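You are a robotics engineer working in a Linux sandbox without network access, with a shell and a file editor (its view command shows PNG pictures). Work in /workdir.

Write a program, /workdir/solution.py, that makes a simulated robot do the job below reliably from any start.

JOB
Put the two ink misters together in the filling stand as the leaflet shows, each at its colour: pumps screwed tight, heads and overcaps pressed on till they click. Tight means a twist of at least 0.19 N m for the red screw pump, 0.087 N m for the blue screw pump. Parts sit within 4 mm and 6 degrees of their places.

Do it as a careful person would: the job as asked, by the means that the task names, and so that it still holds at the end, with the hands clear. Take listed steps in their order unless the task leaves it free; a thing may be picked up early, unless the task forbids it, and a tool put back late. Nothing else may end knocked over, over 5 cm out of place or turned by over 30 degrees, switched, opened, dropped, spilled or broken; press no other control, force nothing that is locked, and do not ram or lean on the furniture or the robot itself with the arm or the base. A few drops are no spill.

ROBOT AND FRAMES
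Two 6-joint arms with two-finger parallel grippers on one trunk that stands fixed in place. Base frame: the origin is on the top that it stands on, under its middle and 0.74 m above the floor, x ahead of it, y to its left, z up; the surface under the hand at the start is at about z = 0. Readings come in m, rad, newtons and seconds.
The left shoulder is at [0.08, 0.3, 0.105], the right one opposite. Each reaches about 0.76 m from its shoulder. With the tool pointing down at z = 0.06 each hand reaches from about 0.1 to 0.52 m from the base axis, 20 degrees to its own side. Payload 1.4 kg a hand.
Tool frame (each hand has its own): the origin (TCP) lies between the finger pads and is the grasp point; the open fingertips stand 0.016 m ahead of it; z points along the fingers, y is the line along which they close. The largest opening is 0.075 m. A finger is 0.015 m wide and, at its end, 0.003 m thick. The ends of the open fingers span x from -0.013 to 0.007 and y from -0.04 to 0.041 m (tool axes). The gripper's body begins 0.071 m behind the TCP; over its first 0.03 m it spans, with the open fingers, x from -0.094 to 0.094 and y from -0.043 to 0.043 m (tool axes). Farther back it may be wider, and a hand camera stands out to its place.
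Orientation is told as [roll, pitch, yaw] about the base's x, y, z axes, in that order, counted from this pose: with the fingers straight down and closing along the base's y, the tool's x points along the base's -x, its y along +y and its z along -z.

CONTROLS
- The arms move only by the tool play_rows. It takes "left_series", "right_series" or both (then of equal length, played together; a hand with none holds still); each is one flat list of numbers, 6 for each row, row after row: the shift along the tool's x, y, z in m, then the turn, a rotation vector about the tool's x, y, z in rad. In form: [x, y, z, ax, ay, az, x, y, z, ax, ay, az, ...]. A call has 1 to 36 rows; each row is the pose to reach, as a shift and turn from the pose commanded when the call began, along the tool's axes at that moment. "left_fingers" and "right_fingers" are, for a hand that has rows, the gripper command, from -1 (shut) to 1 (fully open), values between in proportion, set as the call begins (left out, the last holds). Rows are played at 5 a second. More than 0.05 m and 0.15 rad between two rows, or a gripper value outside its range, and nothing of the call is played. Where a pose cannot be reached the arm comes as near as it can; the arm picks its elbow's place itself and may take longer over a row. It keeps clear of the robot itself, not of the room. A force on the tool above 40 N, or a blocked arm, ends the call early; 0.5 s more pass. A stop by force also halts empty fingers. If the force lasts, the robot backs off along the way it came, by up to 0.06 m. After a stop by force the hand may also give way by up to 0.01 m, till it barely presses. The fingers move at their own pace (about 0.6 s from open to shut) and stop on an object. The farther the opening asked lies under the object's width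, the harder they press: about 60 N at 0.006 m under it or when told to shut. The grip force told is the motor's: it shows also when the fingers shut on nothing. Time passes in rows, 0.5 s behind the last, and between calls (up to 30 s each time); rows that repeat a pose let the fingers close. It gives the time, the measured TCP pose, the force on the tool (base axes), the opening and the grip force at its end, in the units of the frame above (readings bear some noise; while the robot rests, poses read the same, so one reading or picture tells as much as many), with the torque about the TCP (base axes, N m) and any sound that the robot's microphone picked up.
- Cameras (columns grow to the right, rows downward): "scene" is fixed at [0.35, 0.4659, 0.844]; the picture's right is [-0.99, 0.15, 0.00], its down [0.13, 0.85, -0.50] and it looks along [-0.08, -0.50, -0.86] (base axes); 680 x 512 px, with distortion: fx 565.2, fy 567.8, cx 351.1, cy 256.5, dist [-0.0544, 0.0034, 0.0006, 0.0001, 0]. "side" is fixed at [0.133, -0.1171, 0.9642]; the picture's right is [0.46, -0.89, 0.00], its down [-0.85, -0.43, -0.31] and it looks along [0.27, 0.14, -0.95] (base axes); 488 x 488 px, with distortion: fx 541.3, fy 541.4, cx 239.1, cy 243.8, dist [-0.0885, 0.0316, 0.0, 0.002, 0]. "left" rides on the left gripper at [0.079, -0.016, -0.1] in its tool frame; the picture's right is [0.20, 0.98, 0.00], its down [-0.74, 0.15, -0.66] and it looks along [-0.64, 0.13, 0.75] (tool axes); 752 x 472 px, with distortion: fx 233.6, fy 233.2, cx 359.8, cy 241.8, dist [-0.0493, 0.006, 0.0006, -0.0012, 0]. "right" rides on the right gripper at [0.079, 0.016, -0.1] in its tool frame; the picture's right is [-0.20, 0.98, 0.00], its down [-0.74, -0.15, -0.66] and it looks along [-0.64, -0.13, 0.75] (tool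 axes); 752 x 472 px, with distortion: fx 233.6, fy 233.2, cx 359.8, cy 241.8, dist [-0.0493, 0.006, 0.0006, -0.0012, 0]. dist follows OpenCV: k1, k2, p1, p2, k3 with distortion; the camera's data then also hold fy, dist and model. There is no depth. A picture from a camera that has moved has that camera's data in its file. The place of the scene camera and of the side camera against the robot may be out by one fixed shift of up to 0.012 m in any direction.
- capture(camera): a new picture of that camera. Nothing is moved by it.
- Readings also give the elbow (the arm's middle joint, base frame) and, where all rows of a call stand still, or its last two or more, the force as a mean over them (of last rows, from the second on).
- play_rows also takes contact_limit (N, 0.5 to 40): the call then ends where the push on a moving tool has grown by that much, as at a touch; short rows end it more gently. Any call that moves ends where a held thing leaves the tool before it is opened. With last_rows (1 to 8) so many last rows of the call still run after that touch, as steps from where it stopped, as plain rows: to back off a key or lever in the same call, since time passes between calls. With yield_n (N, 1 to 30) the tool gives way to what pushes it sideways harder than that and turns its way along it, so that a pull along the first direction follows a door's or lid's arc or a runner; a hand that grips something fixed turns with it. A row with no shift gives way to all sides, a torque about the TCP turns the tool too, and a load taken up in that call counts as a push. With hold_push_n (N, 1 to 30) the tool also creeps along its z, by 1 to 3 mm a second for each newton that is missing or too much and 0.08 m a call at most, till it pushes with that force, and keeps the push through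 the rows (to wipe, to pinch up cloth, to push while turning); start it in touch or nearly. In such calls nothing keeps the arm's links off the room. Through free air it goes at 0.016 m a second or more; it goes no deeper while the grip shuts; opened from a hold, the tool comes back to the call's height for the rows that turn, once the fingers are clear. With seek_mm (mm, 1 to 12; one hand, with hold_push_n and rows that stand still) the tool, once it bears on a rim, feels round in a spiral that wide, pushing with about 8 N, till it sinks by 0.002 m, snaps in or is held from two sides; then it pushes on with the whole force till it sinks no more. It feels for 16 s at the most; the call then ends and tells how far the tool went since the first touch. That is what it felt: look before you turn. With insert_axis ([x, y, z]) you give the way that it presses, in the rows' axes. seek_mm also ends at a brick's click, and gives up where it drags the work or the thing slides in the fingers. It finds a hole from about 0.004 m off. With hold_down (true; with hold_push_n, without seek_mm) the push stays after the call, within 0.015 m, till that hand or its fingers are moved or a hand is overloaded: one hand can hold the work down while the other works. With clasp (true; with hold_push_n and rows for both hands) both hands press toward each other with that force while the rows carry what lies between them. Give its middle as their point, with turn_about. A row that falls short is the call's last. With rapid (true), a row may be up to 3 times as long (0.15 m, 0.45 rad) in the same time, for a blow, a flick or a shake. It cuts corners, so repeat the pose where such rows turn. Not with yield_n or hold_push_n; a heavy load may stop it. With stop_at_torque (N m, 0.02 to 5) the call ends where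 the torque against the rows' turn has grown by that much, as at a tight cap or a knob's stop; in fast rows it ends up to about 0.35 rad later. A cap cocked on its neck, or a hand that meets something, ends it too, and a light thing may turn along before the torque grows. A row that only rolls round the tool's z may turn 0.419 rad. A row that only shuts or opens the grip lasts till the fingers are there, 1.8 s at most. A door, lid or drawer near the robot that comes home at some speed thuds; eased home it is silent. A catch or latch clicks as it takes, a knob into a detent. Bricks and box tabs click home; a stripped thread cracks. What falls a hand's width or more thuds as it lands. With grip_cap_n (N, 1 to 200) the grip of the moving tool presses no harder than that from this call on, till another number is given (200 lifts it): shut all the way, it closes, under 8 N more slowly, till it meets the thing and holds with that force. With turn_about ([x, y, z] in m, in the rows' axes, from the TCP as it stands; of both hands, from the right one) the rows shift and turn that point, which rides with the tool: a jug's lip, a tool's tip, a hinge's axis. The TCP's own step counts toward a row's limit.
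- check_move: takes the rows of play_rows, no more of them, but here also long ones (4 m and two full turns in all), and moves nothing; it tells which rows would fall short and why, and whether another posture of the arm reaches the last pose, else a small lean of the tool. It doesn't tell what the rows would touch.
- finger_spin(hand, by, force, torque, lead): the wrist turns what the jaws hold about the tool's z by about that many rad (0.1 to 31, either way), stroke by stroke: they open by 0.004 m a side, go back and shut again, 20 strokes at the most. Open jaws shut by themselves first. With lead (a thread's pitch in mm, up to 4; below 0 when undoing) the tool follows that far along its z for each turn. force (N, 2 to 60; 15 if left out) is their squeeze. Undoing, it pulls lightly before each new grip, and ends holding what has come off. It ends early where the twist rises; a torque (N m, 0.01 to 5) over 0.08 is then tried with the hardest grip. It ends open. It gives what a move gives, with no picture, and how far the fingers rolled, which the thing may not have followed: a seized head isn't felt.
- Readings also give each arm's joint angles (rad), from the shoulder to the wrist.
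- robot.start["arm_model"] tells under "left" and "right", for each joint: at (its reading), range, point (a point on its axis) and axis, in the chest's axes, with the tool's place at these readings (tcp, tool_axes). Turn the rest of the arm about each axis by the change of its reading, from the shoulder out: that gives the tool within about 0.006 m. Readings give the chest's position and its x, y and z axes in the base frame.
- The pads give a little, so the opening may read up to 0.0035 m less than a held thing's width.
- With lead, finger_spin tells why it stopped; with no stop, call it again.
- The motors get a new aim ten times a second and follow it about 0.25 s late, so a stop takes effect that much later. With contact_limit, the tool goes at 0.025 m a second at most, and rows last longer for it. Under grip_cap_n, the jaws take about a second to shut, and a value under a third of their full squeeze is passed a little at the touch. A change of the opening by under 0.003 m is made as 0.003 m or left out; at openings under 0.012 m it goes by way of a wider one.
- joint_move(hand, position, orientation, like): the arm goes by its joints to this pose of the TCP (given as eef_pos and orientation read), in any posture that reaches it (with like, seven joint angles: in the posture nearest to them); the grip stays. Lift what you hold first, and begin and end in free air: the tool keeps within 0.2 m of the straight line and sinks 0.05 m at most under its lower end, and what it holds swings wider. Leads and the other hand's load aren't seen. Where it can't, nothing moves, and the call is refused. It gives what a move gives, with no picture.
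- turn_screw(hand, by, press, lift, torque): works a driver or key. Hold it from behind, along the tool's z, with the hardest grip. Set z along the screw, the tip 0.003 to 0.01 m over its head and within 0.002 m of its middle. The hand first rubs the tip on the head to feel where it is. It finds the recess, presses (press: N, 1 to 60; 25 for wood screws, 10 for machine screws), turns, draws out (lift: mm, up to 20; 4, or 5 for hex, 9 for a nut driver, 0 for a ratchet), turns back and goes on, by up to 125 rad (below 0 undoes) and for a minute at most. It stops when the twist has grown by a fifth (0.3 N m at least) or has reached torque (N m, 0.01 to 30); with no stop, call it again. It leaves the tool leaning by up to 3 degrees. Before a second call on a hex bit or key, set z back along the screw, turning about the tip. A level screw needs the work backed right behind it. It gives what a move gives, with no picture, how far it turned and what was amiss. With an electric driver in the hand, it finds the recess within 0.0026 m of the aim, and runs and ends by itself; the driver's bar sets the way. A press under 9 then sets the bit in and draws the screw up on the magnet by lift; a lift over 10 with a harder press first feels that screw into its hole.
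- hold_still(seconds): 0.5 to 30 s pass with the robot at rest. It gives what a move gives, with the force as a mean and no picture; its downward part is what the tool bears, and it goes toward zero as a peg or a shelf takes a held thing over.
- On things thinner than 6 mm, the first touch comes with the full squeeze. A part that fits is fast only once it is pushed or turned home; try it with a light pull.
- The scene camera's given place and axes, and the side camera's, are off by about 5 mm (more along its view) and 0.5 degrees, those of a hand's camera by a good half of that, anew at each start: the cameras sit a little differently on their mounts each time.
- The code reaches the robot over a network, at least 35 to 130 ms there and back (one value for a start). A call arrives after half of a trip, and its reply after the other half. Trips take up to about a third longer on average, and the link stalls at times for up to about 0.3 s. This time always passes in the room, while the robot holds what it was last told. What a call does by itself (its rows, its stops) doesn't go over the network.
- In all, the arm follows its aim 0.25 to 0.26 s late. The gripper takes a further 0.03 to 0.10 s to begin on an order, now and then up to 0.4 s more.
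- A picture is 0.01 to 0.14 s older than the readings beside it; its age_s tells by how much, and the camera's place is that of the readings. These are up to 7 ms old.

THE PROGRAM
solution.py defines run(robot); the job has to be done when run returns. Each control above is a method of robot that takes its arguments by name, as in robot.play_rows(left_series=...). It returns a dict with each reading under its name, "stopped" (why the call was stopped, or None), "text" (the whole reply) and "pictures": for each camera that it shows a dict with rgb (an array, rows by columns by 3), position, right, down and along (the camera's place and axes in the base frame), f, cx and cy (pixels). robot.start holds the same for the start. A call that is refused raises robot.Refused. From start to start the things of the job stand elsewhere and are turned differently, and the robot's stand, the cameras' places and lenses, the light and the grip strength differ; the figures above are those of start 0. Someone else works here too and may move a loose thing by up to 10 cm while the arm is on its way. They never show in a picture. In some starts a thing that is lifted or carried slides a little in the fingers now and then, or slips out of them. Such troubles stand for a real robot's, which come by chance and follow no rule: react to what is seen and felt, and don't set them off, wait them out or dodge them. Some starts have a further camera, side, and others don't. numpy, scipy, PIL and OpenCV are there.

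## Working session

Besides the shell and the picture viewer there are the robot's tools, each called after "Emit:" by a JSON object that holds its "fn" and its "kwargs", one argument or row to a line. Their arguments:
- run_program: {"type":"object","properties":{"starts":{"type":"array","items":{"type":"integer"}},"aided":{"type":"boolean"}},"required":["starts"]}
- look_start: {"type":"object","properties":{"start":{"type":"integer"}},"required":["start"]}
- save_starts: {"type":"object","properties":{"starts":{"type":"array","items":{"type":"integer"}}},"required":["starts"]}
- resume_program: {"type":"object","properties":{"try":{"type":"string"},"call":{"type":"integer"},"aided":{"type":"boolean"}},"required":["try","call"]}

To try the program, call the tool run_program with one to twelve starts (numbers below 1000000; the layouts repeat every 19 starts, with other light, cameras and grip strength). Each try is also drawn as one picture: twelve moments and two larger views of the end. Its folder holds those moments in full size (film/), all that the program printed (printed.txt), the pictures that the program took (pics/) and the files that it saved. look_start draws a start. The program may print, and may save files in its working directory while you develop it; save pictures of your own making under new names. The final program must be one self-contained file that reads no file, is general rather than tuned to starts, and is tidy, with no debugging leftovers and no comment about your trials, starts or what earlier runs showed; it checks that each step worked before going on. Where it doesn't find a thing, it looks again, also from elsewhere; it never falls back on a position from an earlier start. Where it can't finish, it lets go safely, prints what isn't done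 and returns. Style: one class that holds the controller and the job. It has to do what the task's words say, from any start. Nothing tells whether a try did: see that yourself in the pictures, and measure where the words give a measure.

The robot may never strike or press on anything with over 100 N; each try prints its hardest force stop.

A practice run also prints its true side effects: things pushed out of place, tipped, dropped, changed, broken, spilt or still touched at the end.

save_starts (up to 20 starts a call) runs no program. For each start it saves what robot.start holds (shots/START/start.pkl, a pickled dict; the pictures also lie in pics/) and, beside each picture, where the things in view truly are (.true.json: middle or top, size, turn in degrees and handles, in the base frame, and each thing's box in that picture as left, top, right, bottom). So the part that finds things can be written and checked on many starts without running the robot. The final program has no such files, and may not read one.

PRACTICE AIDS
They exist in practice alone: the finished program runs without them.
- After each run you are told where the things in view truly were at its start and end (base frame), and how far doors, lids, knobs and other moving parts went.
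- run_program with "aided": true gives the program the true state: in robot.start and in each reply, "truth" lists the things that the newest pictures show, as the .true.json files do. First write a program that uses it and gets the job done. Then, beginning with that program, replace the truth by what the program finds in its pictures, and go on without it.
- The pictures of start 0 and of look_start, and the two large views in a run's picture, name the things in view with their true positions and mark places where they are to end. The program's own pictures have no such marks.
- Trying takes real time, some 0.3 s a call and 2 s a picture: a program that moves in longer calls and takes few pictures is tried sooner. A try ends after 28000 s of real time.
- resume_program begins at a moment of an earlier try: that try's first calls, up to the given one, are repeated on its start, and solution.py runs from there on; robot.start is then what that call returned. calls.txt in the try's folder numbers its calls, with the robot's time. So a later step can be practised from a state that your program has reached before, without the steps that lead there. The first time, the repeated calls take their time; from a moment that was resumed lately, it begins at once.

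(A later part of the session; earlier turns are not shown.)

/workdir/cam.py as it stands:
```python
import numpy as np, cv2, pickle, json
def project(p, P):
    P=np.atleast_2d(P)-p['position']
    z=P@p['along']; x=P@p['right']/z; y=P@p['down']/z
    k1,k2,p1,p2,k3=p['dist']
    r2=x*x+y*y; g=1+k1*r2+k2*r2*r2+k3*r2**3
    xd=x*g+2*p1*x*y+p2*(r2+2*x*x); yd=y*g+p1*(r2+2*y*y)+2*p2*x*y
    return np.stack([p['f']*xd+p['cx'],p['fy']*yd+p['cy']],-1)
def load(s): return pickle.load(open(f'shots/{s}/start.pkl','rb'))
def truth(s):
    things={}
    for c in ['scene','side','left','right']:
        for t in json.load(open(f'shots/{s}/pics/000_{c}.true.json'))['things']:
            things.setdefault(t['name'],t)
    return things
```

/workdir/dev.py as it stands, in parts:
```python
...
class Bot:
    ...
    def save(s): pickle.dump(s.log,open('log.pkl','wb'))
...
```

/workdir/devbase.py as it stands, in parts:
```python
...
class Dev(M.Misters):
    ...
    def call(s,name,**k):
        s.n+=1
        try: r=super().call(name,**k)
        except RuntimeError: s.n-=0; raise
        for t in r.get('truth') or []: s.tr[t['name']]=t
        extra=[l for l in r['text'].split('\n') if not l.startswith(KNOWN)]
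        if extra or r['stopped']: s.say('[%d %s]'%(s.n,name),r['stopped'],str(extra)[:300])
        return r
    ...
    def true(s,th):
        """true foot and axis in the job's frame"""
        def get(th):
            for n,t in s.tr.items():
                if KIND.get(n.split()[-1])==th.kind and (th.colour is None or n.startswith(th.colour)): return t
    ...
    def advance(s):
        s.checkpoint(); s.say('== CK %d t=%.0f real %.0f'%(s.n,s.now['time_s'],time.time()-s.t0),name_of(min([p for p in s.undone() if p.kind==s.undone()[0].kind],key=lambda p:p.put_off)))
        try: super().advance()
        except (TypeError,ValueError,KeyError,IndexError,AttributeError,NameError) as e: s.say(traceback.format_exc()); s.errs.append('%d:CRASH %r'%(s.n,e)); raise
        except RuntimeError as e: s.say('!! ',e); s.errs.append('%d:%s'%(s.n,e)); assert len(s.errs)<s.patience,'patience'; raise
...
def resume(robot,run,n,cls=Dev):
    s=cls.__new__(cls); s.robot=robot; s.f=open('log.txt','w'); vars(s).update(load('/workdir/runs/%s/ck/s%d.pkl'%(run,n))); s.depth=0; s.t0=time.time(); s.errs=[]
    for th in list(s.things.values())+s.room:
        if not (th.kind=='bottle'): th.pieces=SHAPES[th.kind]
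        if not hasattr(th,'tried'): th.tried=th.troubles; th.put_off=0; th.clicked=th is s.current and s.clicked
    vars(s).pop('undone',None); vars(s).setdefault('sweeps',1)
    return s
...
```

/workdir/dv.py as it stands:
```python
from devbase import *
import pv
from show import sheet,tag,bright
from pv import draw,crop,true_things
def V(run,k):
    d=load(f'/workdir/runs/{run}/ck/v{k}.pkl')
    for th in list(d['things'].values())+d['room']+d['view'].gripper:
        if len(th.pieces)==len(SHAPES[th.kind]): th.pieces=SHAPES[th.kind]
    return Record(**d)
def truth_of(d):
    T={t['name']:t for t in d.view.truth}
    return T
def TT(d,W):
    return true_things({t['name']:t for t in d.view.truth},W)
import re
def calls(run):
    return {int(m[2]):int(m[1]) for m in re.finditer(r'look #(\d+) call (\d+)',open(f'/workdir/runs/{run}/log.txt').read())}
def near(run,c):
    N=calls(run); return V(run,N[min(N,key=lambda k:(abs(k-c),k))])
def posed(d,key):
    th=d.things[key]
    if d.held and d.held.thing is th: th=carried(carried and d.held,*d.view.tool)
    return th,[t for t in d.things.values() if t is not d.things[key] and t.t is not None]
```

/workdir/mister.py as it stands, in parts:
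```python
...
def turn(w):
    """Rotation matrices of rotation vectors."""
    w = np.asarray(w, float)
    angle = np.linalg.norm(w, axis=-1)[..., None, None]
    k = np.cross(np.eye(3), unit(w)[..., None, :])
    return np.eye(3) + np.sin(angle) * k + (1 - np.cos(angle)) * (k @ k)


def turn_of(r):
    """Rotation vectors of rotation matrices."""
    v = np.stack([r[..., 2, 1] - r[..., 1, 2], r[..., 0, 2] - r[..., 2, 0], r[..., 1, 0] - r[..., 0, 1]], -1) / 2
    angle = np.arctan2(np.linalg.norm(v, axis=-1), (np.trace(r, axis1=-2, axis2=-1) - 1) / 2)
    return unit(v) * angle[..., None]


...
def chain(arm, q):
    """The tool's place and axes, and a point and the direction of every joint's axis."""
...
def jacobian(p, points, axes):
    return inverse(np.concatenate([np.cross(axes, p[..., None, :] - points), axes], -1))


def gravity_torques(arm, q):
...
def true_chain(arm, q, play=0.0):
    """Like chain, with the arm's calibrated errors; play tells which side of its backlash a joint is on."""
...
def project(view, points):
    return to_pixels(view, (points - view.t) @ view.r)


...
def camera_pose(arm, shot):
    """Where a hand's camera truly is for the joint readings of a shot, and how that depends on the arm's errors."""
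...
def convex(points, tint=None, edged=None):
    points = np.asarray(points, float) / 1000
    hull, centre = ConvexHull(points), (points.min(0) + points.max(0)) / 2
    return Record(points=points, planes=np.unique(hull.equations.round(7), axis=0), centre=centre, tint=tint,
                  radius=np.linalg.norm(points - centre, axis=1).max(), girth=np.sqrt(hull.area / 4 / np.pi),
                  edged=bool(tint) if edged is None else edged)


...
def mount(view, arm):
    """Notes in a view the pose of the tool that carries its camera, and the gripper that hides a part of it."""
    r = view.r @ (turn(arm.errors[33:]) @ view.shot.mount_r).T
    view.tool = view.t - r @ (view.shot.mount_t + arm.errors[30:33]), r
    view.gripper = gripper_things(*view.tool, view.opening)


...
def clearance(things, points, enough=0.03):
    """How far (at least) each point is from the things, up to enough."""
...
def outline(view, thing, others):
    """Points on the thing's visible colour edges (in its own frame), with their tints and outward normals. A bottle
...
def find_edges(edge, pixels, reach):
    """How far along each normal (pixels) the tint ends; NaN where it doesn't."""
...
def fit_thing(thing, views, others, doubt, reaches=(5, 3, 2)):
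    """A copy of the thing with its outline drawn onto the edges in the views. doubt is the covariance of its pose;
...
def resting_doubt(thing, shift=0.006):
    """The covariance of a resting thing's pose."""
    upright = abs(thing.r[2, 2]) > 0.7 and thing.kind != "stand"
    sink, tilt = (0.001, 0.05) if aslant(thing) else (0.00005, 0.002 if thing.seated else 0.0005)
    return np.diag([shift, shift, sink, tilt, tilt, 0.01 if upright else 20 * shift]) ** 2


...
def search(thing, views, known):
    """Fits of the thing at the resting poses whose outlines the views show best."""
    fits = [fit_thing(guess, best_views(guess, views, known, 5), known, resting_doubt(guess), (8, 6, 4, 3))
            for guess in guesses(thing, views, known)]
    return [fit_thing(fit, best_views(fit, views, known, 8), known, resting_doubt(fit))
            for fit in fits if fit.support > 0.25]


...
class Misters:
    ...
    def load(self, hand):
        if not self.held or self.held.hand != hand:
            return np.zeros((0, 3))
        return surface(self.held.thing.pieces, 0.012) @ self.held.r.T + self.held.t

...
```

View /workdir/view/a.png

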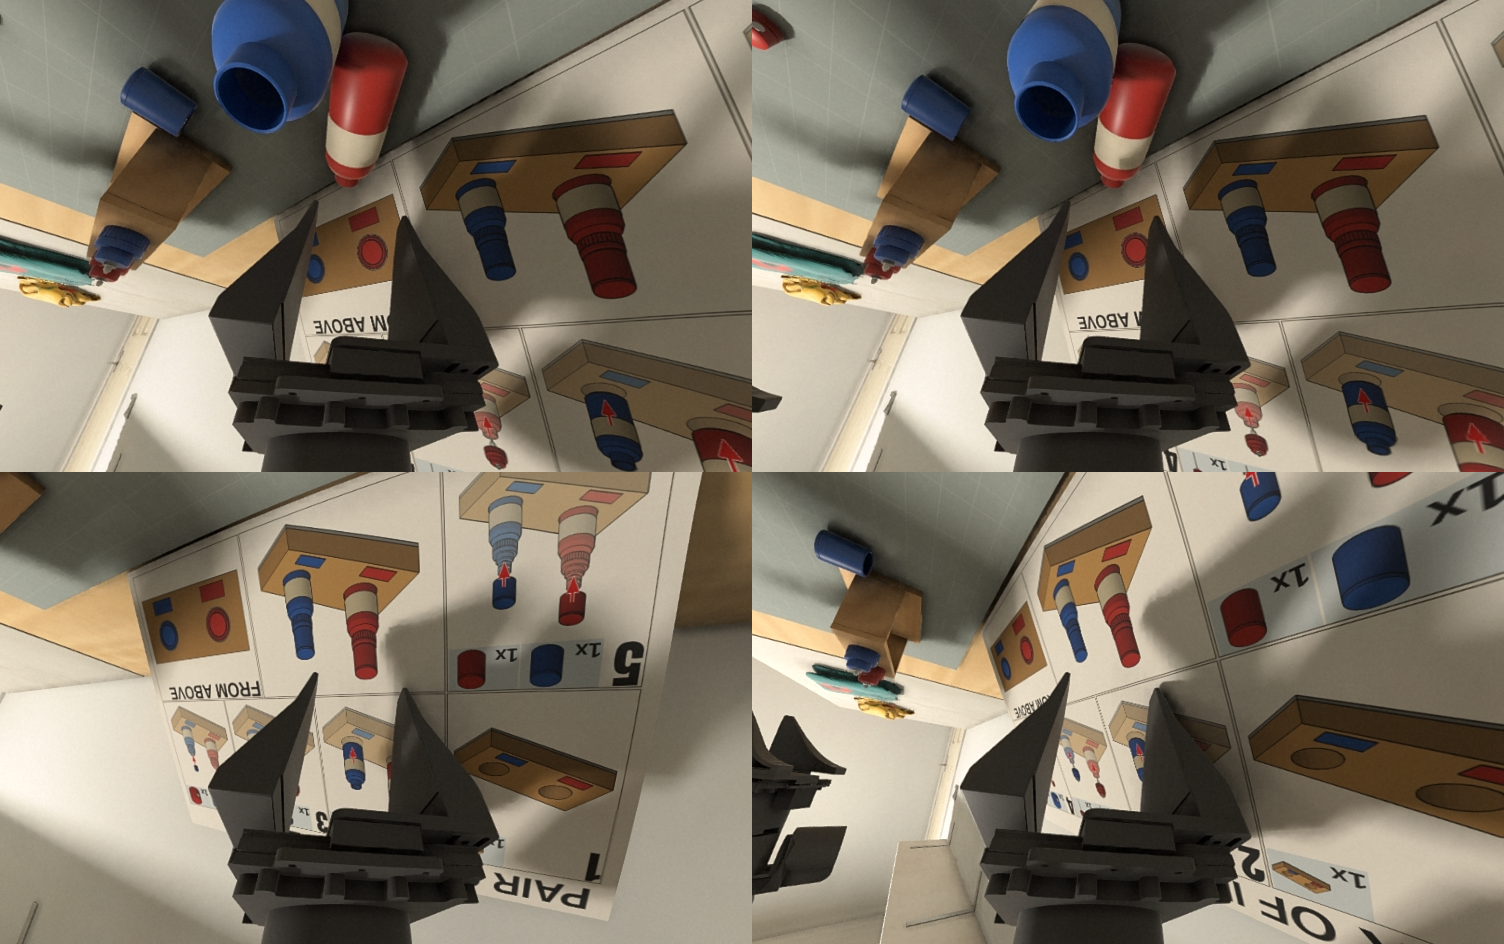

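```bash
cd /workdir && cat > /tmp/lf3.py <<'E'
import sys,glob,re
sys.path.insert(0,'/workdir')
from dv import *
run='056_start36'
W=np.array([0.0052,-0.010,0])
ims=[]
for k in (6,7,14,65):
    d=V(run,k); v=d.view; im=v.rgb.copy()
    for top,col in (((0.6715,0.265),(255,0,255)),((0.62,0.265),(0,255,0))):
        c=np.array([[0.4785,0.05-0.21,0],[top[0],0.05-0.21,top[1]],[top[0],0.26,top[1]],[0.4785,0.26,0],[0.4785,0.05-0.21,0]])+W
        pts=np.vstack([np.linspace(a,b,40) for a,b in zip(c,c[1:])])
        ok=((pts-v.t)@v.r[:,2])>0.03
        for p in project(v,pts[ok]): cv2.circle(im,(int(p[0]),int(p[1])),1,col,-1)
    ims.append(im)
from PIL import Image
Image.fromarray(np.vstack([np.hstack(ims[:2]),np.hstack(ims[2:])])).save('/workdir/view/a.png')
E
sh py /tmp/lf3.py
```

```text
(no output)
```

View /workdir/view/a.png

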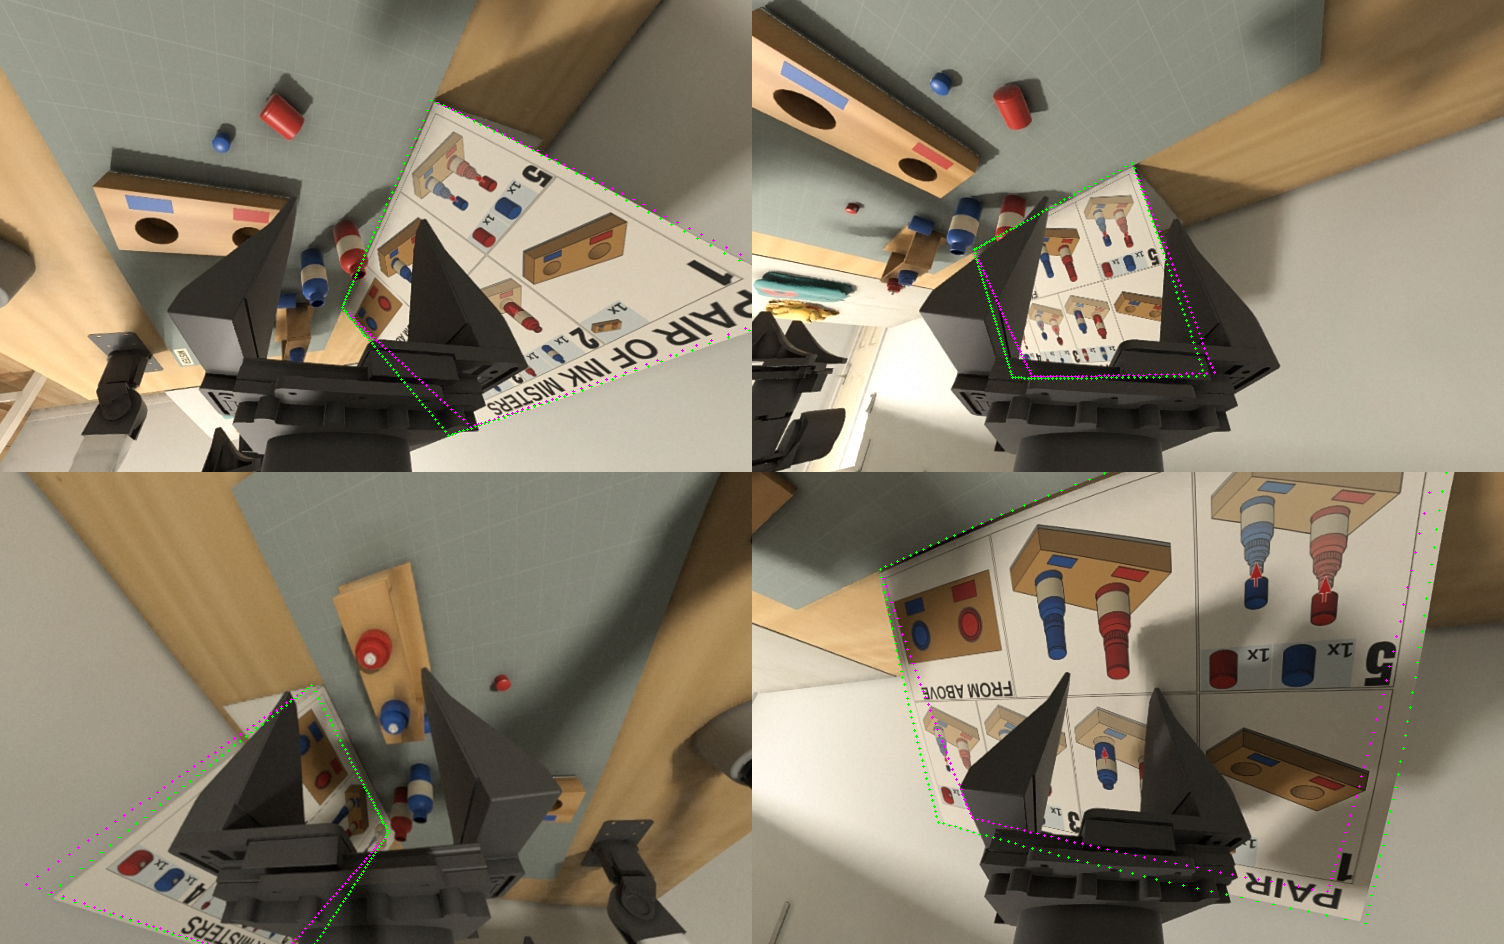

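```bash
cd /workdir && cat pv.py | head -40; cat > /tmp/lf4.py <<'E'
import sys,glob,re,json
sys.path.insert(0,'/workdir')
from dv import *
out=set()
for p in sorted(glob.glob('/workdir/shots/*/pics/*.true.json')):
    j=json.load(open(p)); L=j if isinstance(j,list) else next(v for v in j.values() if isinstance(v,list) and v and isinstance(v[0],dict))
    T={t['name']:t for t in L}
    if 'mister leaflet' in T and 'mister project board' in T:
        key='centre' if 'centre' in T['mister leaflet'] else 'middle'
        out.add((tuple(np.round((np.array(T['mister leaflet'][key])-T['mister project board'][key])*1000)[:2]),T['mister leaflet'].get('yaw')))
print(sorted(out))
run='056_start36'
ims=[]
for k in (25,26,27,28):
    d=V(run,k); v=d.view; im=v.rgb.copy()
    print(k,v.hand,v.slack,v.t*1000)
    for th in d.things.values():
        if th.t is None: continue
        for piece in th.pieces:
            pts=piece.points@th.r.T+th.t
            if ((pts-v.t)@v.r[:,2]).min()>0.02:
                cv2.polylines(im,[cv2.convexHull(project(v,pts).astype(np.int32))],True,(0,255,0),1)
    ims.append(im)
from PIL import Image
Image.fromarray(np.vstack([np.hstack(ims[:2]),np.hstack(ims[2:])])).save('/workdir/view/a.png')
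E
sh py /tmp/lf4.py
```

```text
from show import *
from mister import *
import cam,time
np.set_printoptions(precision=2,suppress=True,linewidth=200)
RUNS={0:'006_start0',11:'006_start11',12:'006_start12',**{k:f'023_start{k}' for k in range(1,9)}}
def tool_in(arm,view):
    e=arm.errors; r=view.r@(turn(e[33:])@view.shot.mount_r).T
    return view.t-r@(view.shot.mount_t+e[30:33]),r
def prep(s,V):
    for i,v in enumerate(V):
        v.number=i; v.smooth=blur(v.rgb,0.7); v.slack=0.5 if v.gauged else 3
        v.gripper=gripper_things(*tool_in(s['arms'][v.camera],v),v.opening)
    return V
def draw(v,things,k=1,im=None):
    im=cv2.resize(bright(v.rgb),None,fx=k,fy=k,interpolation=cv2.INTER_CUBIC) if im is None else im
    for th in things:
        for pc in th.pieces:
            c=(pc.points@th.r.T+th.t-v.t)@v.r
            if c[:,2].min()<0.01: continue
            ring=cv2.convexHull((c[:,:2]/c[:,2:]).astype(np.float32),returnPoints=False)[:,0]; c=c[np.r_[ring,ring[0]]]
            c=np.vstack([a+(b-a)*np.linspace(0,1,8)[:,None] for a,b in zip(c,c[1:])])
            if np.abs(c[:,:2]/c[:,2:]).max()>4: continue
            cv2.polylines(im,[(((to_pixels(v,c)+.5)*k-.5)*8).astype(np.int32)],False,(255,255,0) if th.kind not in('finger','hand') else (0,255,0),1,cv2.LINE_AA,3)
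    return im
def true_things(T,W=(0,0,0)):
    out={}
    for n,t in T.items():
        kind={'stand':'stand','bottle':'bottle','pump':'pump','head':'head','overcap':'cap','rack':'rack'}.get(n.split()[-1])
        if not kind: continue
        c=np.array(t['centre'])+W; r=about(2,np.radians(t['yaw']))@about(1,np.radians(t['tilt']))
        mid={'stand':15,'bottle':43,'pump':-16.5,'head':6.5,'cap':15.5,'rack':37}[kind]/1000
        col=n.split()[0] if kind not in('stand','rack') else None
        out[(kind,col)]=make_thing(kind,col,c-r[:,2]*mid,r)
    return out
def crop(v,th,others,size=240,mm=None,reach=3):
    P=np.vstack([pc.points for pc in th.pieces if pc.tint])@th.r.T+th.t; uv=project(v,P); c=(uv.min(0)+uv.max(0))/2; half=np.ptp(uv,axis=0).max()/2*1.25+5
    k=size/2/half; A=np.array([[k,0,size/2-k*c[0]],[0,k,size/2-k*c[1]]]); im=bright(cv2.warpAffine(v.rgb,A,(size,size),flags=cv2.INTER_CUBIC))
    e=outline(v,th,others)
    if e:
        px=project(v,e.points@th.r.T+th.t); d=find_edges(e,px,reach)
[((np.float64(270.0), np.float64(0.0)), -90.0), ((np.float64(274.0), np.float64(-10.0)), -91.0), ((np.float64(274.0), np.float64(20.0)), -89.0), ((np.float64(277.0), np.float64(60.0)), -90.0), ((np.float64(280.0), np.float64(-11.0)), -90.0), ((np.float64(282.0), np.float64(4.0)), -90.0), ((np.float64(284.0), np.float64(1.0)), -89.0), ((np.float64(285.0), np.float64(2.0)), -91.0), ((np.float64(290.0), np.float64(24.0)), -89.0)]
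25 left 0.5 [371.45 189.   212.2 ]
26 left 2.0 [368.69  55.45 156.79]
27 left 0.5 [361.81  55.37 159.01]
28 left 0.5 [236.25  -6.79 195.36]
```

View /workdir/view/a.png

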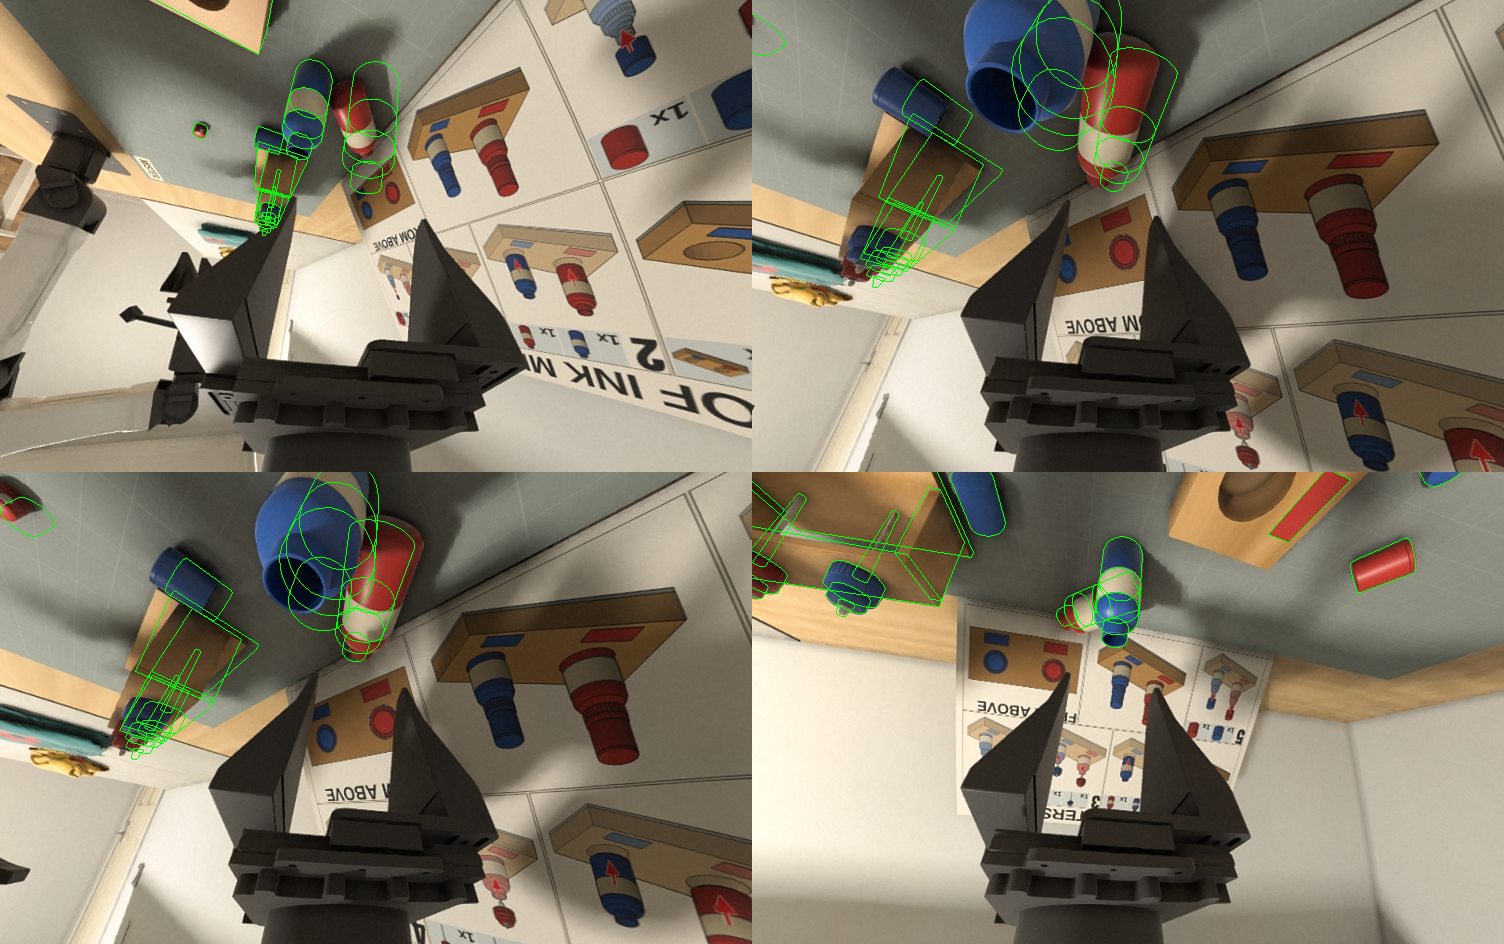

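```bash
cd /workdir && cat > /tmp/lf5.py <<'E'
import sys,glob,re,json
sys.path.insert(0,'/workdir')
from dv import *
np.set_printoptions(precision=2,suppress=True,linewidth=220)
run='056_start36'
S={n:load(f'/workdir/runs/{run}/ck/s{n}.pkl') for n in (38,57,68,71,87,103,160,695)}
for k in (24,25,26,27,28):
    v=V(run,k).view; print(k,'q',v.shot.q,'view t',v.t*1000,'play',v.shot.play)
    tf,rf,_=camera_pose(S[695]['arms']['left'],v.shot)
    print('    view-final',(v.t-tf)*1000,np.degrees(turn_of(v.r@rf.T)))
    for n in (38,68,71,103):
        arm=S[n]['arms']['left']; t,r,j=camera_pose(arm,v.shot)
        sd=np.sqrt(np.diag(j@arm.spread@j.T))
        print('   ',n,len(arm.shots),(t-tf)*1000,np.degrees(turn_of(r@rf.T)),'sd',sd[:3]*1000,np.degrees(sd[3:]))
for n in (38,68,71,103,695): print(n,S[n]['arms']['left'].errors*1000)
print(np.array([s.q for s in S[38]['arms']['left'].shots]))
E
sh py /tmp/lf5.py
```

```text
24 q [ 0.53  0.24  1.45  0.97  1.58 -0.  ] view t [298.95 125.27 209.71] play [ 0.52  1.   -1.   -0.99  1.    1.  ]
    view-final [ 0.39  0.26 -0.13] [-0.06 -0.04 -0.01]
    38 8 [ 0.22 -0.03  0.2 ] [-0.1  -0.07 -0.02] sd [0.73 0.61 0.48] [0.1  0.12 0.07]
    68 10 [ 0.21  0.2  -0.03] [-0.06 -0.06 -0.02] sd [0.42 0.33 0.26] [0.06 0.08 0.05]
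    71 11 [ 0.76  0.49 -0.09] [-0.01 -0.01 -0.02] sd [0.38 0.28 0.25] [0.06 0.07 0.05]
    103 16 [0.25 0.05 0.17] [ 0.02 -0.01  0.05] sd [0.25 0.21 0.18] [0.04 0.05 0.03]
25 q [ 0.42  0.39  1.22  1.21  1.15 -0.77] view t [371.45 189.   212.2 ] play [-0.89  1.   -1.    1.   -1.   -1.  ]
    view-final [0.27 0.39 0.25] [ 0.03 -0.05  0.04]
    38 8 [ 0.26 -0.15  0.27] [-0.11 -0.    0.01] sd [0.57 0.82 0.57] [0.11 0.14 0.06]
    68 10 [0.45 0.3  0.03] [-0.04 -0.02  0.03] sd [0.36 0.45 0.29] [0.08 0.07 0.05]
    71 11 [ 0.63  0.22 -0.25] [-0.    0.05  0.02] sd [0.32 0.42 0.27] [0.07 0.06 0.05]
    103 16 [0.15 0.11 0.01] [0.05 0.02 0.07] sd [0.29 0.35 0.22] [0.06 0.06 0.04]
26 q [ 0.65  0.9   0.67  1.31  1.5  -0.22] view t [368.69  55.45 156.79] play [-0.21  1.   -0.88 -0.67  0.94  0.92]
    view-final [0.29 0.25 0.16] [-0.07 -0.03 -0.01]
    38 8 [ 0.07 -0.06  0.59] [-0.12 -0.06 -0.02] sd [0.86 0.74 1.09] [0.15 0.18 0.06]
    68 10 [0.29 0.25 0.16] [-0.07 -0.03 -0.01] sd [0.52 0.49 0.69] [0.1  0.12 0.05]
    71 11 [ 0.76  0.8  -1.27] [0.12 0.23 0.03] sd [0.43 0.38 0.35] [0.07 0.08 0.05]
    103 16 [-0.04  0.32 -0.09] [0.16 0.13 0.04] sd [0.33 0.26 0.22] [0.06 0.07 0.03]
27 q [ 0.66  0.85  0.73  1.29  1.5  -0.21] view t [361.81  55.37 159.01] play [ 0.81  1.    0.99 -1.    0.99  0.98]
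    view-final [ 0.89  1.27 -1.69] [0.17 0.3  0.21]
    38 8 [ 0.07 -0.14  0.69] [-0.14 -0.08 -0.03] sd [0.86 0.75 1.11] [0.15 0.18 0.07]
    68 10 [0.3  0.18 0.27] [-0.08 -0.05 -0.02] sd [0.53 0.5  0.72] [0.11 0.13 0.05]
    71 11 [ 0.67  0.83 -1.32] [0.14 0.26 0.03] sd [0.43 0.37 0.33] [0.06 0.07 0.05]
    103 16 [-0.12  0.35 -0.15] [0.18 0.15 0.04] sd [0.33 0.27 0.21] [0.06 0.07 0.04]
28 q [0.83 0.33 1.36 1.12 2.   0.72] view t [236.25  -6.79 195.36] play [ 0.75 -1.    1.   -1.    1.    1.  ]
    view-final [-0.15 -0.76 -0.11] [ 0.18 -0.06  0.12]
    38 8 [0.37 0.06 0.11] [-0.01 -0.15 -0.01] sd [1.07 0.71 0.85] [0.18 0.16 0.1 ]
    68 10 [ 0.29  0.02 -0.23] [ 0.01 -0.08 -0.02] sd [0.67 0.52 0.63] [0.12 0.13 0.09]
    71 11 [ 0.96  0.82 -1.13] [0.18 0.13 0.04] sd [0.62 0.44 0.51] [0.1  0.11 0.08]
    103 16 [ 0.27  0.33 -0.01] [ 0.1  -0.02  0.07] sd [0.37 0.3  0.27] [0.06 0.07 0.06]
38 [-14.67  -8.55   0.17   2.69 -11.64   7.36   0.38   0.51  -3.96 -93.05 -30.43  -9.71   0.     0.92   0.44   5.3    4.06   0.    -2.74  -0.68  -0.74  -0.57  -2.33  -1.67  -1.01  -0.65   0.32   0.36  -0.49  -0.23   0.3
  -0.14  -0.41  -3.33  -2.62   0.3 ]
68 [-14.35  -8.69  -0.53   3.1  -12.06   8.17   0.39   0.78  -3.94 -93.35 -30.98 -10.44   0.     1.     0.46   5.28   4.28  -0.    -2.76  -0.75  -0.72  -0.55  -2.32  -1.62  -1.24  -0.47   0.14   0.47  -2.44  -0.25   0.3
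  -0.12  -1.03  -3.3   -2.47   0.3 ]
71 [-13.93  -8.06  -1.06   5.44 -12.66   9.22   0.42   0.92  -3.25 -91.82 -34.1  -10.82   0.     1.06   0.4    5.13   4.25   0.    -2.86  -0.98  -0.03  -0.59  -2.3   -1.46  -2.35   2.53  -1.93   1.36  -2.14  -0.1   -0.03
  -0.06  -0.45  -3.84  -2.09   0.34]
103 [-14.07  -9.04   0.2    1.44 -14.34   8.08   0.34   3.62  -0.81 -92.88 -30.59 -10.18   0.     0.75   0.38   5.03   4.37   0.    -2.82  -0.08  -0.13  -0.61  -2.31  -1.58  -1.63   0.36  -4.95  -0.25  -3.28   0.45   0.1
  -0.18  -0.57  -4.39  -1.84   0.37]
695 [-14.41  -8.55  -0.99   3.86 -12.07   8.63   0.4    3.15  -3.37 -93.48 -32.7  -10.85   0.     0.58   0.24   8.32   5.07   0.    -2.91  -0.12  -0.39  -0.08  -1.92  -1.29  -0.47   1.72  -0.41   0.69  -2.99   0.08   0.05
  -0.26  -0.86  -4.55  -1.68  -0.08]
[[-0.02 -0.06  1.71  1.44  1.56 -0.31]
 [-0.11 -0.23  1.83  1.43  1.56  0.47]
 [ 0.28 -0.32  1.9   1.45  1.56 -0.4 ]
 [ 0.61 -0.13  1.8   1.45  1.57  0.29]
 [ 0.58 -0.05  1.67  1.3   1.5  -0.6 ]
 [ 0.43  0.14  1.55  1.31  1.69 -1.06]
 [ 0.02  0.02  1.62  1.27  1.42 -0.78]
 [-0.15 -0.15  1.79  1.44  1.55 -0.76]]
```

```bash
cd /workdir && cat > /tmp/lf6.py <<'E'
import sys,glob,re,json
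sys.path.insert(0,'/workdir')
from dv import *
np.set_printoptions(precision=2,suppress=True,linewidth=220)
run='056_start36'
S=load(f'/workdir/runs/{run}/ck/s68.pkl'); arm=S['arms']['left']
d=V(run,26); v=d.view
things=[t for t in d.things.values() if t.t is not None]
def score(v):
    out=[]
    for key in (('bottle','blue'),('cap','blue'),('pump','blue'),('bottle','red')):
        th=d.things[key]; f=fit_thing(th,[v],[t for t in things if t is not th],resting_doubt(th,0.0003),(3,2)); out.append(f.support)
    return np.array(out)
q0=v.shot.q.copy()
res=[]
for j in range(6):
    for dq in np.arange(-0.2,0.201,0.01):
        v.shot.q=q0+np.eye(6)[j]*dq; v.t,v.r,_=camera_pose(arm,v.shot); mount(v,arm)
        s=score(v); res.append((s.sum(),j,round(dq,2),s))
for r in sorted(res,key=lambda r:-r[0])[:6]: print(r)
v.shot.q=q0; v.t,v.r,_=camera_pose(arm,v.shot); mount(v,arm)
p,r=v.tool
f=FINGER_CLOUD+[0,v.opening/2,0]; cloud=np.vstack([HAND_CLOUD,f,f*[1,-1,1]]); pts=cloud@r.T+p
leaf=Record(t=np.array([0.305+0.0052,0,0]),r=np.eye(3),pieces=[convex([(x,y,z) for x,z in ((173.5,0),(315,265),(600,265),(600,0)) for y in (-900,900)])])
g=clearance([leaf],pts,0.1); i=g.argmin(); print('gap',g[i]*1000,cloud[i]*1000,pts[i]*1000)
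print(true_chain(arm,q0)[2]*1000, gravity_torques(arm,q0))
print([ (s.q, gravity_torques(arm,s.q)) for s in arm.shots[:3]])
E
sh py /tmp/lf6.py
```

```text
(np.float64(1.0202233643019696), 0, np.float64(-0.03), array([0.05, 0.33, 0.5 , 0.14]))
(np.float64(0.8463651799212601), 0, np.float64(-0.02), array([0.04, 0.42, 0.07, 0.32]))
(np.float64(0.5708432929198237), 4, np.float64(0.02), array([0.02, 0.36, 0.13, 0.06]))
(np.float64(0.5292892686091492), 0, np.float64(-0.04), array([0.05, 0.17, 0.28, 0.02]))
(np.float64(0.4528909740543768), 4, np.float64(0.05), array([0.03, 0.  , 0.02, 0.41]))
(np.float64(0.4135829204368563), 1, np.float64(0.01), array([0.01, 0.29, 0.07, 0.04]))
gap 30.128176424985067 [-94.    62.95 -55.  ] [542.81 -32.56 174.66]
[[ 42.41 291.59  65.5 ]
 [ 57.98 279.54 106.56]
 [223.07 155.33 270.99]
 [419.6    9.07 330.96]
 [470.11 -27.57 274.85]
 [448.08 -14.97 228.33]] [ 0.   10.73  4.91  0.5   0.03  0.  ]
[(array([-0.02, -0.06,  1.71,  1.44,  1.56, -0.31]), array([0.  , 4.25, 4.7 , 0.22, 0.  , 0.  ])), (array([-0.11, -0.23,  1.83,  1.43,  1.56,  0.47]), array([0.  , 3.05, 4.74, 0.3 , 0.  , 0.  ])), (array([ 0.28, -0.32,  1.9 ,  1.45,  1.56, -0.4 ]), array([0.  , 2.36, 4.72, 0.31, 0.01, 0.  ]))]
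```

```bash
cd /workdir && cat > /tmp/lf7.py <<'E'
import sys,glob,re,json
sys.path.insert(0,'/workdir')
from dv import *
np.set_printoptions(precision=2,suppress=True,linewidth=220)
run='056_start36'
S=load(f'/workdir/runs/{run}/ck/s68.pkl'); arm=S['arms']['left']
d0=V(run,26)
for k in (26,27):
  d=V(run,k); v=d.view
  things=[t for t in d0.things.values() if t.t is not None]
  keys=(('bottle','blue'),('cap','blue'),('pump','blue'),('bottle','red'))
  t0,r0,_=camera_pose(arm,v.shot)
  v.t,v.r=t0,r0
  for reach in (30,20,12,8,5,3,2):
    mount(v,arm); rows=[]
    E=[]
    for key in keys:
        th=d0.things[key]; e=outline(v,th,[t for t in things if t is not th])
        if not e: continue
        P=e.points@th.r.T+th.t; px=project(v,P); f=find_edges(e,px,reach); ok=np.isfinite(f)
        E.append((P[ok],e.normals[ok],(px*e.normals).sum(1)[ok]+f[ok]))
    P,N,T=map(np.concatenate,zip(*E))
    from scipy.optimize import least_squares
    def res(x):
        v.t,v.r=t0+x[:3],turn(x[3:])@r0
        return (project(v,P)*N).sum(1)-T
    x=least_squares(res,np.r_[v.t-t0,turn_of(v.r@r0.T)],loss='cauchy',f_scale=reach/4,x_scale=[1,1,1,5,5,5]).x; e=res(x)
  print(k,x[:3]*1000,np.degrees(x[3:]),np.median(np.abs(e)),len(e),(np.abs(e)<1).mean())
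  p,r,pts,ax=true_chain(arm,v.shot.q); print('joints',np.linalg.solve(jacobian(t0,pts,ax),x))
  print({t['name']:t['centre'] for t in v.truth})
print(open(f'/workdir/runs/{run}/calls.txt').read().split('\n')[64:73])
E
sh py /tmp/lf7.py | cut -c1-900
```

```text
26 [13.61  1.65 -4.06] [0.02 0.51 0.43] 0.4785679307432815 217 0.8248847926267281
joints [-0.02  0.09 -0.15  0.07 -0.01 -0.01]
{'filling stand': [0.255, 0.089, 0.023], 'red spray bottle': [0.438, 0.003, 0.026], 'blue spray bottle': [0.382, 0.02, 0.051], 'red screw pump': [0.375, -0.223, 0.066], 'red spray head': [0.268, -0.124, 0.015], 'red overcap': [0.327, 0.215, 0.021], 'blue screw pump': [0.375, -0.157, 0.066], 'blue spray head': [0.275, 0.18, 0.015], 'blue overcap': [0.353, -0.086, 0.021], 'mister leaflet': [0.575, 0.05, 0.133], 'mister project board': [0.305, 0.05, 0.004], 'pump rack': [0.375, -0.19, 0.045], 'folded teal t-shirt': [0.276, -0.754, 0.01]}
27 [10.77  0.28 -4.02] [-0.02  0.44  0.11] 0.31987728641605884 218 0.8990825688073395
joints [-0.02  0.07 -0.1   0.04 -0.01 -0.01]
{'filling stand': [0.255, 0.089, 0.023], 'red spray bottle': [0.438, 0.003, 0.026], 'blue spray bottle': [0.382, 0.02, 0.051], 'red screw pump': [0.375, -0.223, 0.066], 'red spray head': [0.268, -0.124, 0.015], 'red overcap': [0.327, 0.215, 0.021], 'blue screw pump': [0.375, -0.157, 0.066], 'blue spray head': [0.275, 0.18, 0.015], 'blue overcap': [0.353, -0.086, 0.021], 'mister leaflet': [0.575, 0.05, 0.133], 'mister project board': [0.305, 0.05, 0.004], 'pump rack': [0.375, -0.19, 0.045], 'folded teal t-shirt': [0.276, -0.754, 0.01]}
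['65 137.7 s capture', '66 148.5 s play_rows', '67 151.2 s play_rows', '68 151.3 s capture', '69 161.8 s play_rows', '70 164.0 s play_rows', '71 164.1 s capture', '72 167.8 s play_rows', '73 167.9 s capture']
```

```bash
cd /workdir && cat > /tmp/lf8.py <<'E'
import sys,glob,re,json
sys.path.insert(0,'/workdir')
from dv import *
np.set_printoptions(precision=1,suppress=True,linewidth=220)
for run in ('056_start34','056_start35','056_start36','056_start37'):
    L=open(f'/workdir/runs/{run}/log.txt').read().split('\n')
    cks=sorted(int(re.search(r's(\d+)',p.split('/')[-1])[1]) for p in glob.glob(f'/workdir/runs/{run}/ck/s*.pkl'))
    N=calls(run); out=[]; cache={}
    for l in L:
        m=re.match(r' *fly (\d+) (\w+) \. p \[(.*?)\]',l)
        if m and int(m[1])+1 in N and int(m[1])>38:
            n=int(m[1]); v=V(run,N[n+1]).view
            if v.hand!=m[2]: continue
            c=max(k for k in cks if k<=n)
            if c not in cache: cache={c:load(f'/workdir/runs/{run}/ck/s{c}.pkl')}
            arm=cache[c]['arms'][m[2]]
            d=true_chain(arm,v.shot.q,v.shot.play)[0]*1000-np.array(m[3].split(),float)
            out.append((round(np.linalg.norm(d),1),n,d,round(v.shot.q[2],2),v.slack))
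    print(run,len(out),np.percentile([o[0] for o in out],[50,90]),sorted(out,key=lambda o:-o[0])[:5])
E
sh py /tmp/lf8.py | cut -c1-900; ls runs/056_start36/ runs/056_start36/pics | head -30
```

```text
056_start34 29 [0.1 0.1] [(np.float64(0.8), 59, array([-0.2, -0.2, -0.8]), np.float64(0.85), 0.5), (np.float64(0.1), 41, array([-0., -0., -0.]), np.float64(1.12), 0.5), (np.float64(0.1), 63, array([-0., -0., -0.]), np.float64(1.12), 0.5), (np.float64(0.1), 77, array([-0.,  0., -0.]), np.float64(1.41), 0.5), (np.float64(0.1), 108, array([ 0.,  0., -0.]), np.float64(1.21), 0.5)]
056_start35 33 [0.1 0.1] [(np.float64(0.8), 89, array([-0.2, -0.1,  0.8]), np.float64(1.4), 0.5), (np.float64(0.4), 117, array([-0. ,  0.2, -0.3]), np.float64(2.07), 0.5), (np.float64(0.1), 41, array([-0.,  0.,  0.]), np.float64(2.03), 0.5), (np.float64(0.1), 69, array([-0.,  0., -0.]), np.float64(1.74), 0.5), (np.float64(0.1), 84, array([0., 0., 0.]), np.float64(1.65), 0.5)]
056_start36 77 [0.1 0.4] [(np.float64(1.2), 67, array([-0.3, -0.2,  1.1]), np.float64(0.67), 2.0), (np.float64(0.6), 64, array([-0.2, -0. ,  0.6]), np.float64(1.22), 0.5), (np.float64(0.5), 77, array([-0.1, -0.1,  0.4]), np.float64(1.53), 0.5), (np.float64(0.5), 115, array([-0.1,  0.2,  0.5]), np.float64(2.23), 0.5), (np.float64(0.5), 202, array([-0.1, -0.2, -0.4]), np.float64(1.8), 0.5)]
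056_start37 39 [0.1 0.1] [(np.float64(0.3), 505, array([-0.1,  0. , -0.2]), np.float64(2.16), 0.5), (np.float64(0.2), 311, array([-0. ,  0. , -0.1]), np.float64(1.78), 0.5), (np.float64(0.2), 507, array([-0.1,  0. , -0.2]), np.float64(1.95), 0.5), (np.float64(0.1), 52, array([0., 0., 0.]), np.float64(1.61), 0.5), (np.float64(0.1), 68, array([ 0., -0.,  0.]), np.float64(1.41), 0.5)]
runs/056_start36/:
calls.txt
ck
film
film.png
log.txt
pics
printed.txt
solution.py

runs/056_start36/pics:
000_left.json
000_left.png
000_right.json
000_right.png
000_scene.json
000_scene.png
000_side.json
000_side.png
008_left.json
008_left.png
011_left.json
011_left.png
013_left.json
013_left.png
016_left.json
016_left.png
018_left.json
018_left.png
021_left.json
```

```bash
cd /workdir && cat > /tmp/lf9.py <<'E'
import sys,glob,re,json
sys.path.insert(0,'/workdir')
from dv import *
np.set_printoptions(precision=2,suppress=True,linewidth=220)
rows=[]
for run in sorted(glob.glob('/workdir/runs/05[1-6]*'))+sorted(glob.glob('/workdir/runs/04[5-9]*')):
    cks=sorted(int(re.search(r's(\d+)',p.split('/')[-1])[1]) for p in glob.glob(f'{run}/ck/s*.pkl'))
    if not cks: continue
    try: S=load(f'{run}/ck/s{cks[-1]}.pkl')
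    except Exception as e: continue
    for h,arm in S['arms'].items():
        for s in arm.shots:
            if s.q[2]<0.95:
                t,r,_=camera_pose(arm,s); rows.append((round(s.q[2],2),run[-11:],h,s.q,(s.t-t)*1000))
for r in sorted(rows,key=lambda r:r[0])[:25]: print(*r)
print(len(rows))
j=json.load(open('/workdir/runs/056_start36/pics/068_left.json')) if os.path.exists('/workdir/runs/056_start36/pics/068_left.json') else None
print(j)
S=load('/workdir/runs/056_start36/ck/s68.pkl'); print({k:v for k,v in S['now'].items() if k.startswith('left')})
arm=S['arms']['left']; q=np.array(S['now']['left_joint angles'])[JOINTS]; print(chain(arm,q)[0]*1000, arm.limits.T)
E
sh py /tmp/lf9.py | cut -c1-900; ls runs/056_start36/pics | grep "^0[67]"
```

```text
0.36 046_start20 left [ 0.36  0.95  0.36  1.21  1.51 -0.13] [-0.62  1.4  -0.45]
0.5 046_start23 right [1.12 0.73 0.5  1.35 1.59 0.04] [ 0.15 -0.21  0.02]
0.52 052_start29 right [ 0.78  0.85  0.52  1.23  1.15 -0.65] [-1.51 -0.24 -0.27]
0.52 054_start31 left [0.77 0.75 0.52 1.3  1.58 0.06] [ 0.   -0.21  0.67]
0.53 052_start29 right [ 0.78  0.84  0.53  1.21  1.15 -0.65] [-0.21  0.02 -0.36]
0.53 046_start22 right [ 0.88  0.95  0.53  1.44  1.39 -1.6 ] [ 0.91 -0.27 -0.15]
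0.53 046_start23 right [1.11 0.71 0.53 1.34 1.58 0.02] [-0.05  0.05  0.23]
0.55 052_start29 right [ 0.79  0.84  0.55  1.21  1.15 -0.65] [ 0.21 -0.3  -0.38]
0.58 052_start31 left [0.76 0.73 0.58 1.26 1.56 0.03] [0.16 0.78 0.05]
0.6 052_start31 right [0.86 0.83 0.6  1.14 1.61 0.11] [-0.42  0.77 -0.36]
0.63 047_start26 left [ 0.77  0.55  0.63  1.35  1.26 -0.45] [-0.05  0.33  0.12]
0.63 049_start26 left [ 0.77  0.55  0.63  1.35  1.26 -0.45] [-0.    0.71  0.07]
0.67 056_start36 right [ 0.95  0.74  0.67  1.17  1.2  -0.59] [ 0.06 -0.38  0.58]
0.67 046_start20 right [ 0.47  0.8   0.67  1.1   1.42 -0.29] [-1.01 -0.07 -0.85]
0.67 046_start22 right [ 0.88  0.94  0.67  1.35  1.38 -1.61] [0.27 0.42 0.07]
0.67 046_start25 right [ 0.88  0.77  0.67  1.28  1.11 -0.85] [0.06 0.59 0.11]
0.68 056_start36 right [ 0.96  0.77  0.68  1.12  1.2  -0.59] [ 1.4  -0.55  0.12]
0.68 046_start20 right [0.52 0.76 0.68 1.09 1.71 0.18] [ 0.64 -0.89  0.23]
0.71 046_start25 right [ 0.88  0.75  0.71  1.29  1.11 -0.87] [-0.16  0.36 -0.07]
0.72 046_start20 left [ 0.73  0.87  0.72  1.17  1.58 -0.01] [ 0.11 -0.12  0.47]
0.72 046_start25 left [ 1.04  0.87  0.72  1.34  1.65 -0.42] [-0.04  0.43  0.24]
0.73 056_start36 left [ 0.66  0.85  0.73  1.29  1.5  -0.21] [ 0.89  1.27 -1.69]
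0.74 046_start19 left [ 0.47  0.9   0.74  1.32  0.88 -1.32] [0.89 1.39 0.04]
0.75 056_start37 right [0.95 0.6  0.75 1.28 1.57 0.03] [-0.21  0.66  0.66]
0.76 046_start22 right [0.52 0.94 0.76 1.2  1.18 0.56] [ 0.02 -0.24 -0.  ]
89
None
{'left_eef_pos': [0.4511, 0.0034, 0.0872], 'left_orientation': [-0.007, -0.267, -0.871], 'left_force': [0.2, 0.3, 0.1], 'left_moment': [0.0, 0.02, 0.0], 'left_opening': 0.0499, 'left_grip_force': 0.0, 'left_joint angles': [0.646, 0.897, 0.0, 0.67, 1.316, 1.504, -0.218], 'left_elbow': [0.2411, 0.164, 0.2701], "left joints allow a turn about the tool's z of": [1.92, -2.269], 'left_mean force': [-2.3, 0.29, -1.4]}
[451.18   3.08  87.44] [[-2.58 -1.54  0.03 -1.54  0.03 -2.06]
 [ 3.02  2.06  3.05  1.54  3.11  2.06]]
060_right.json
060_right.png
062_right.json
062_right.png
065_right.json
065_right.png
067_right.json
067_right.png
076_right.json
076_right.png
```

```bash
cd /workdir && cat > solution.py <<'F'
import sys; sys.path.insert(0,'/workdir')
from devbase import *
class T(Dev):
    def look(s,h,*a,**k):
        if s.n>=66:
            ims=[]
            for i in range(3):
                r=s.call('capture',camera=h); P=r['pictures'][h]; ims.append(P['rgb']); print(s.n,r['time_s'],r['left_eef_pos'],P.get('age_s'),P['position'])
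                s.call('hold_still',seconds=0.5)
            for im in ims[1:]: print('shift',cv2.phaseCorrelate(ims[0][:200,:400,1].astype(np.float32),im[:200,:400,1].astype(np.float32)))
            raise AssertionError
        return super().look(h,*a,**k)
    def play(s,h,postures,**o):
        super().play(h,postures,**o)
        if s.n>=66: print(s.n,s.now['time_s'],s.now['left_eef_pos']); np.set_printoptions(precision=2); print(np.array(postures)[-8:])
def run(robot):
    s=resume(robot,'056_start36',57,T); s.patience=2
    try: s.advance()
    except AssertionError: pass
F
```

```text
(no output)
```

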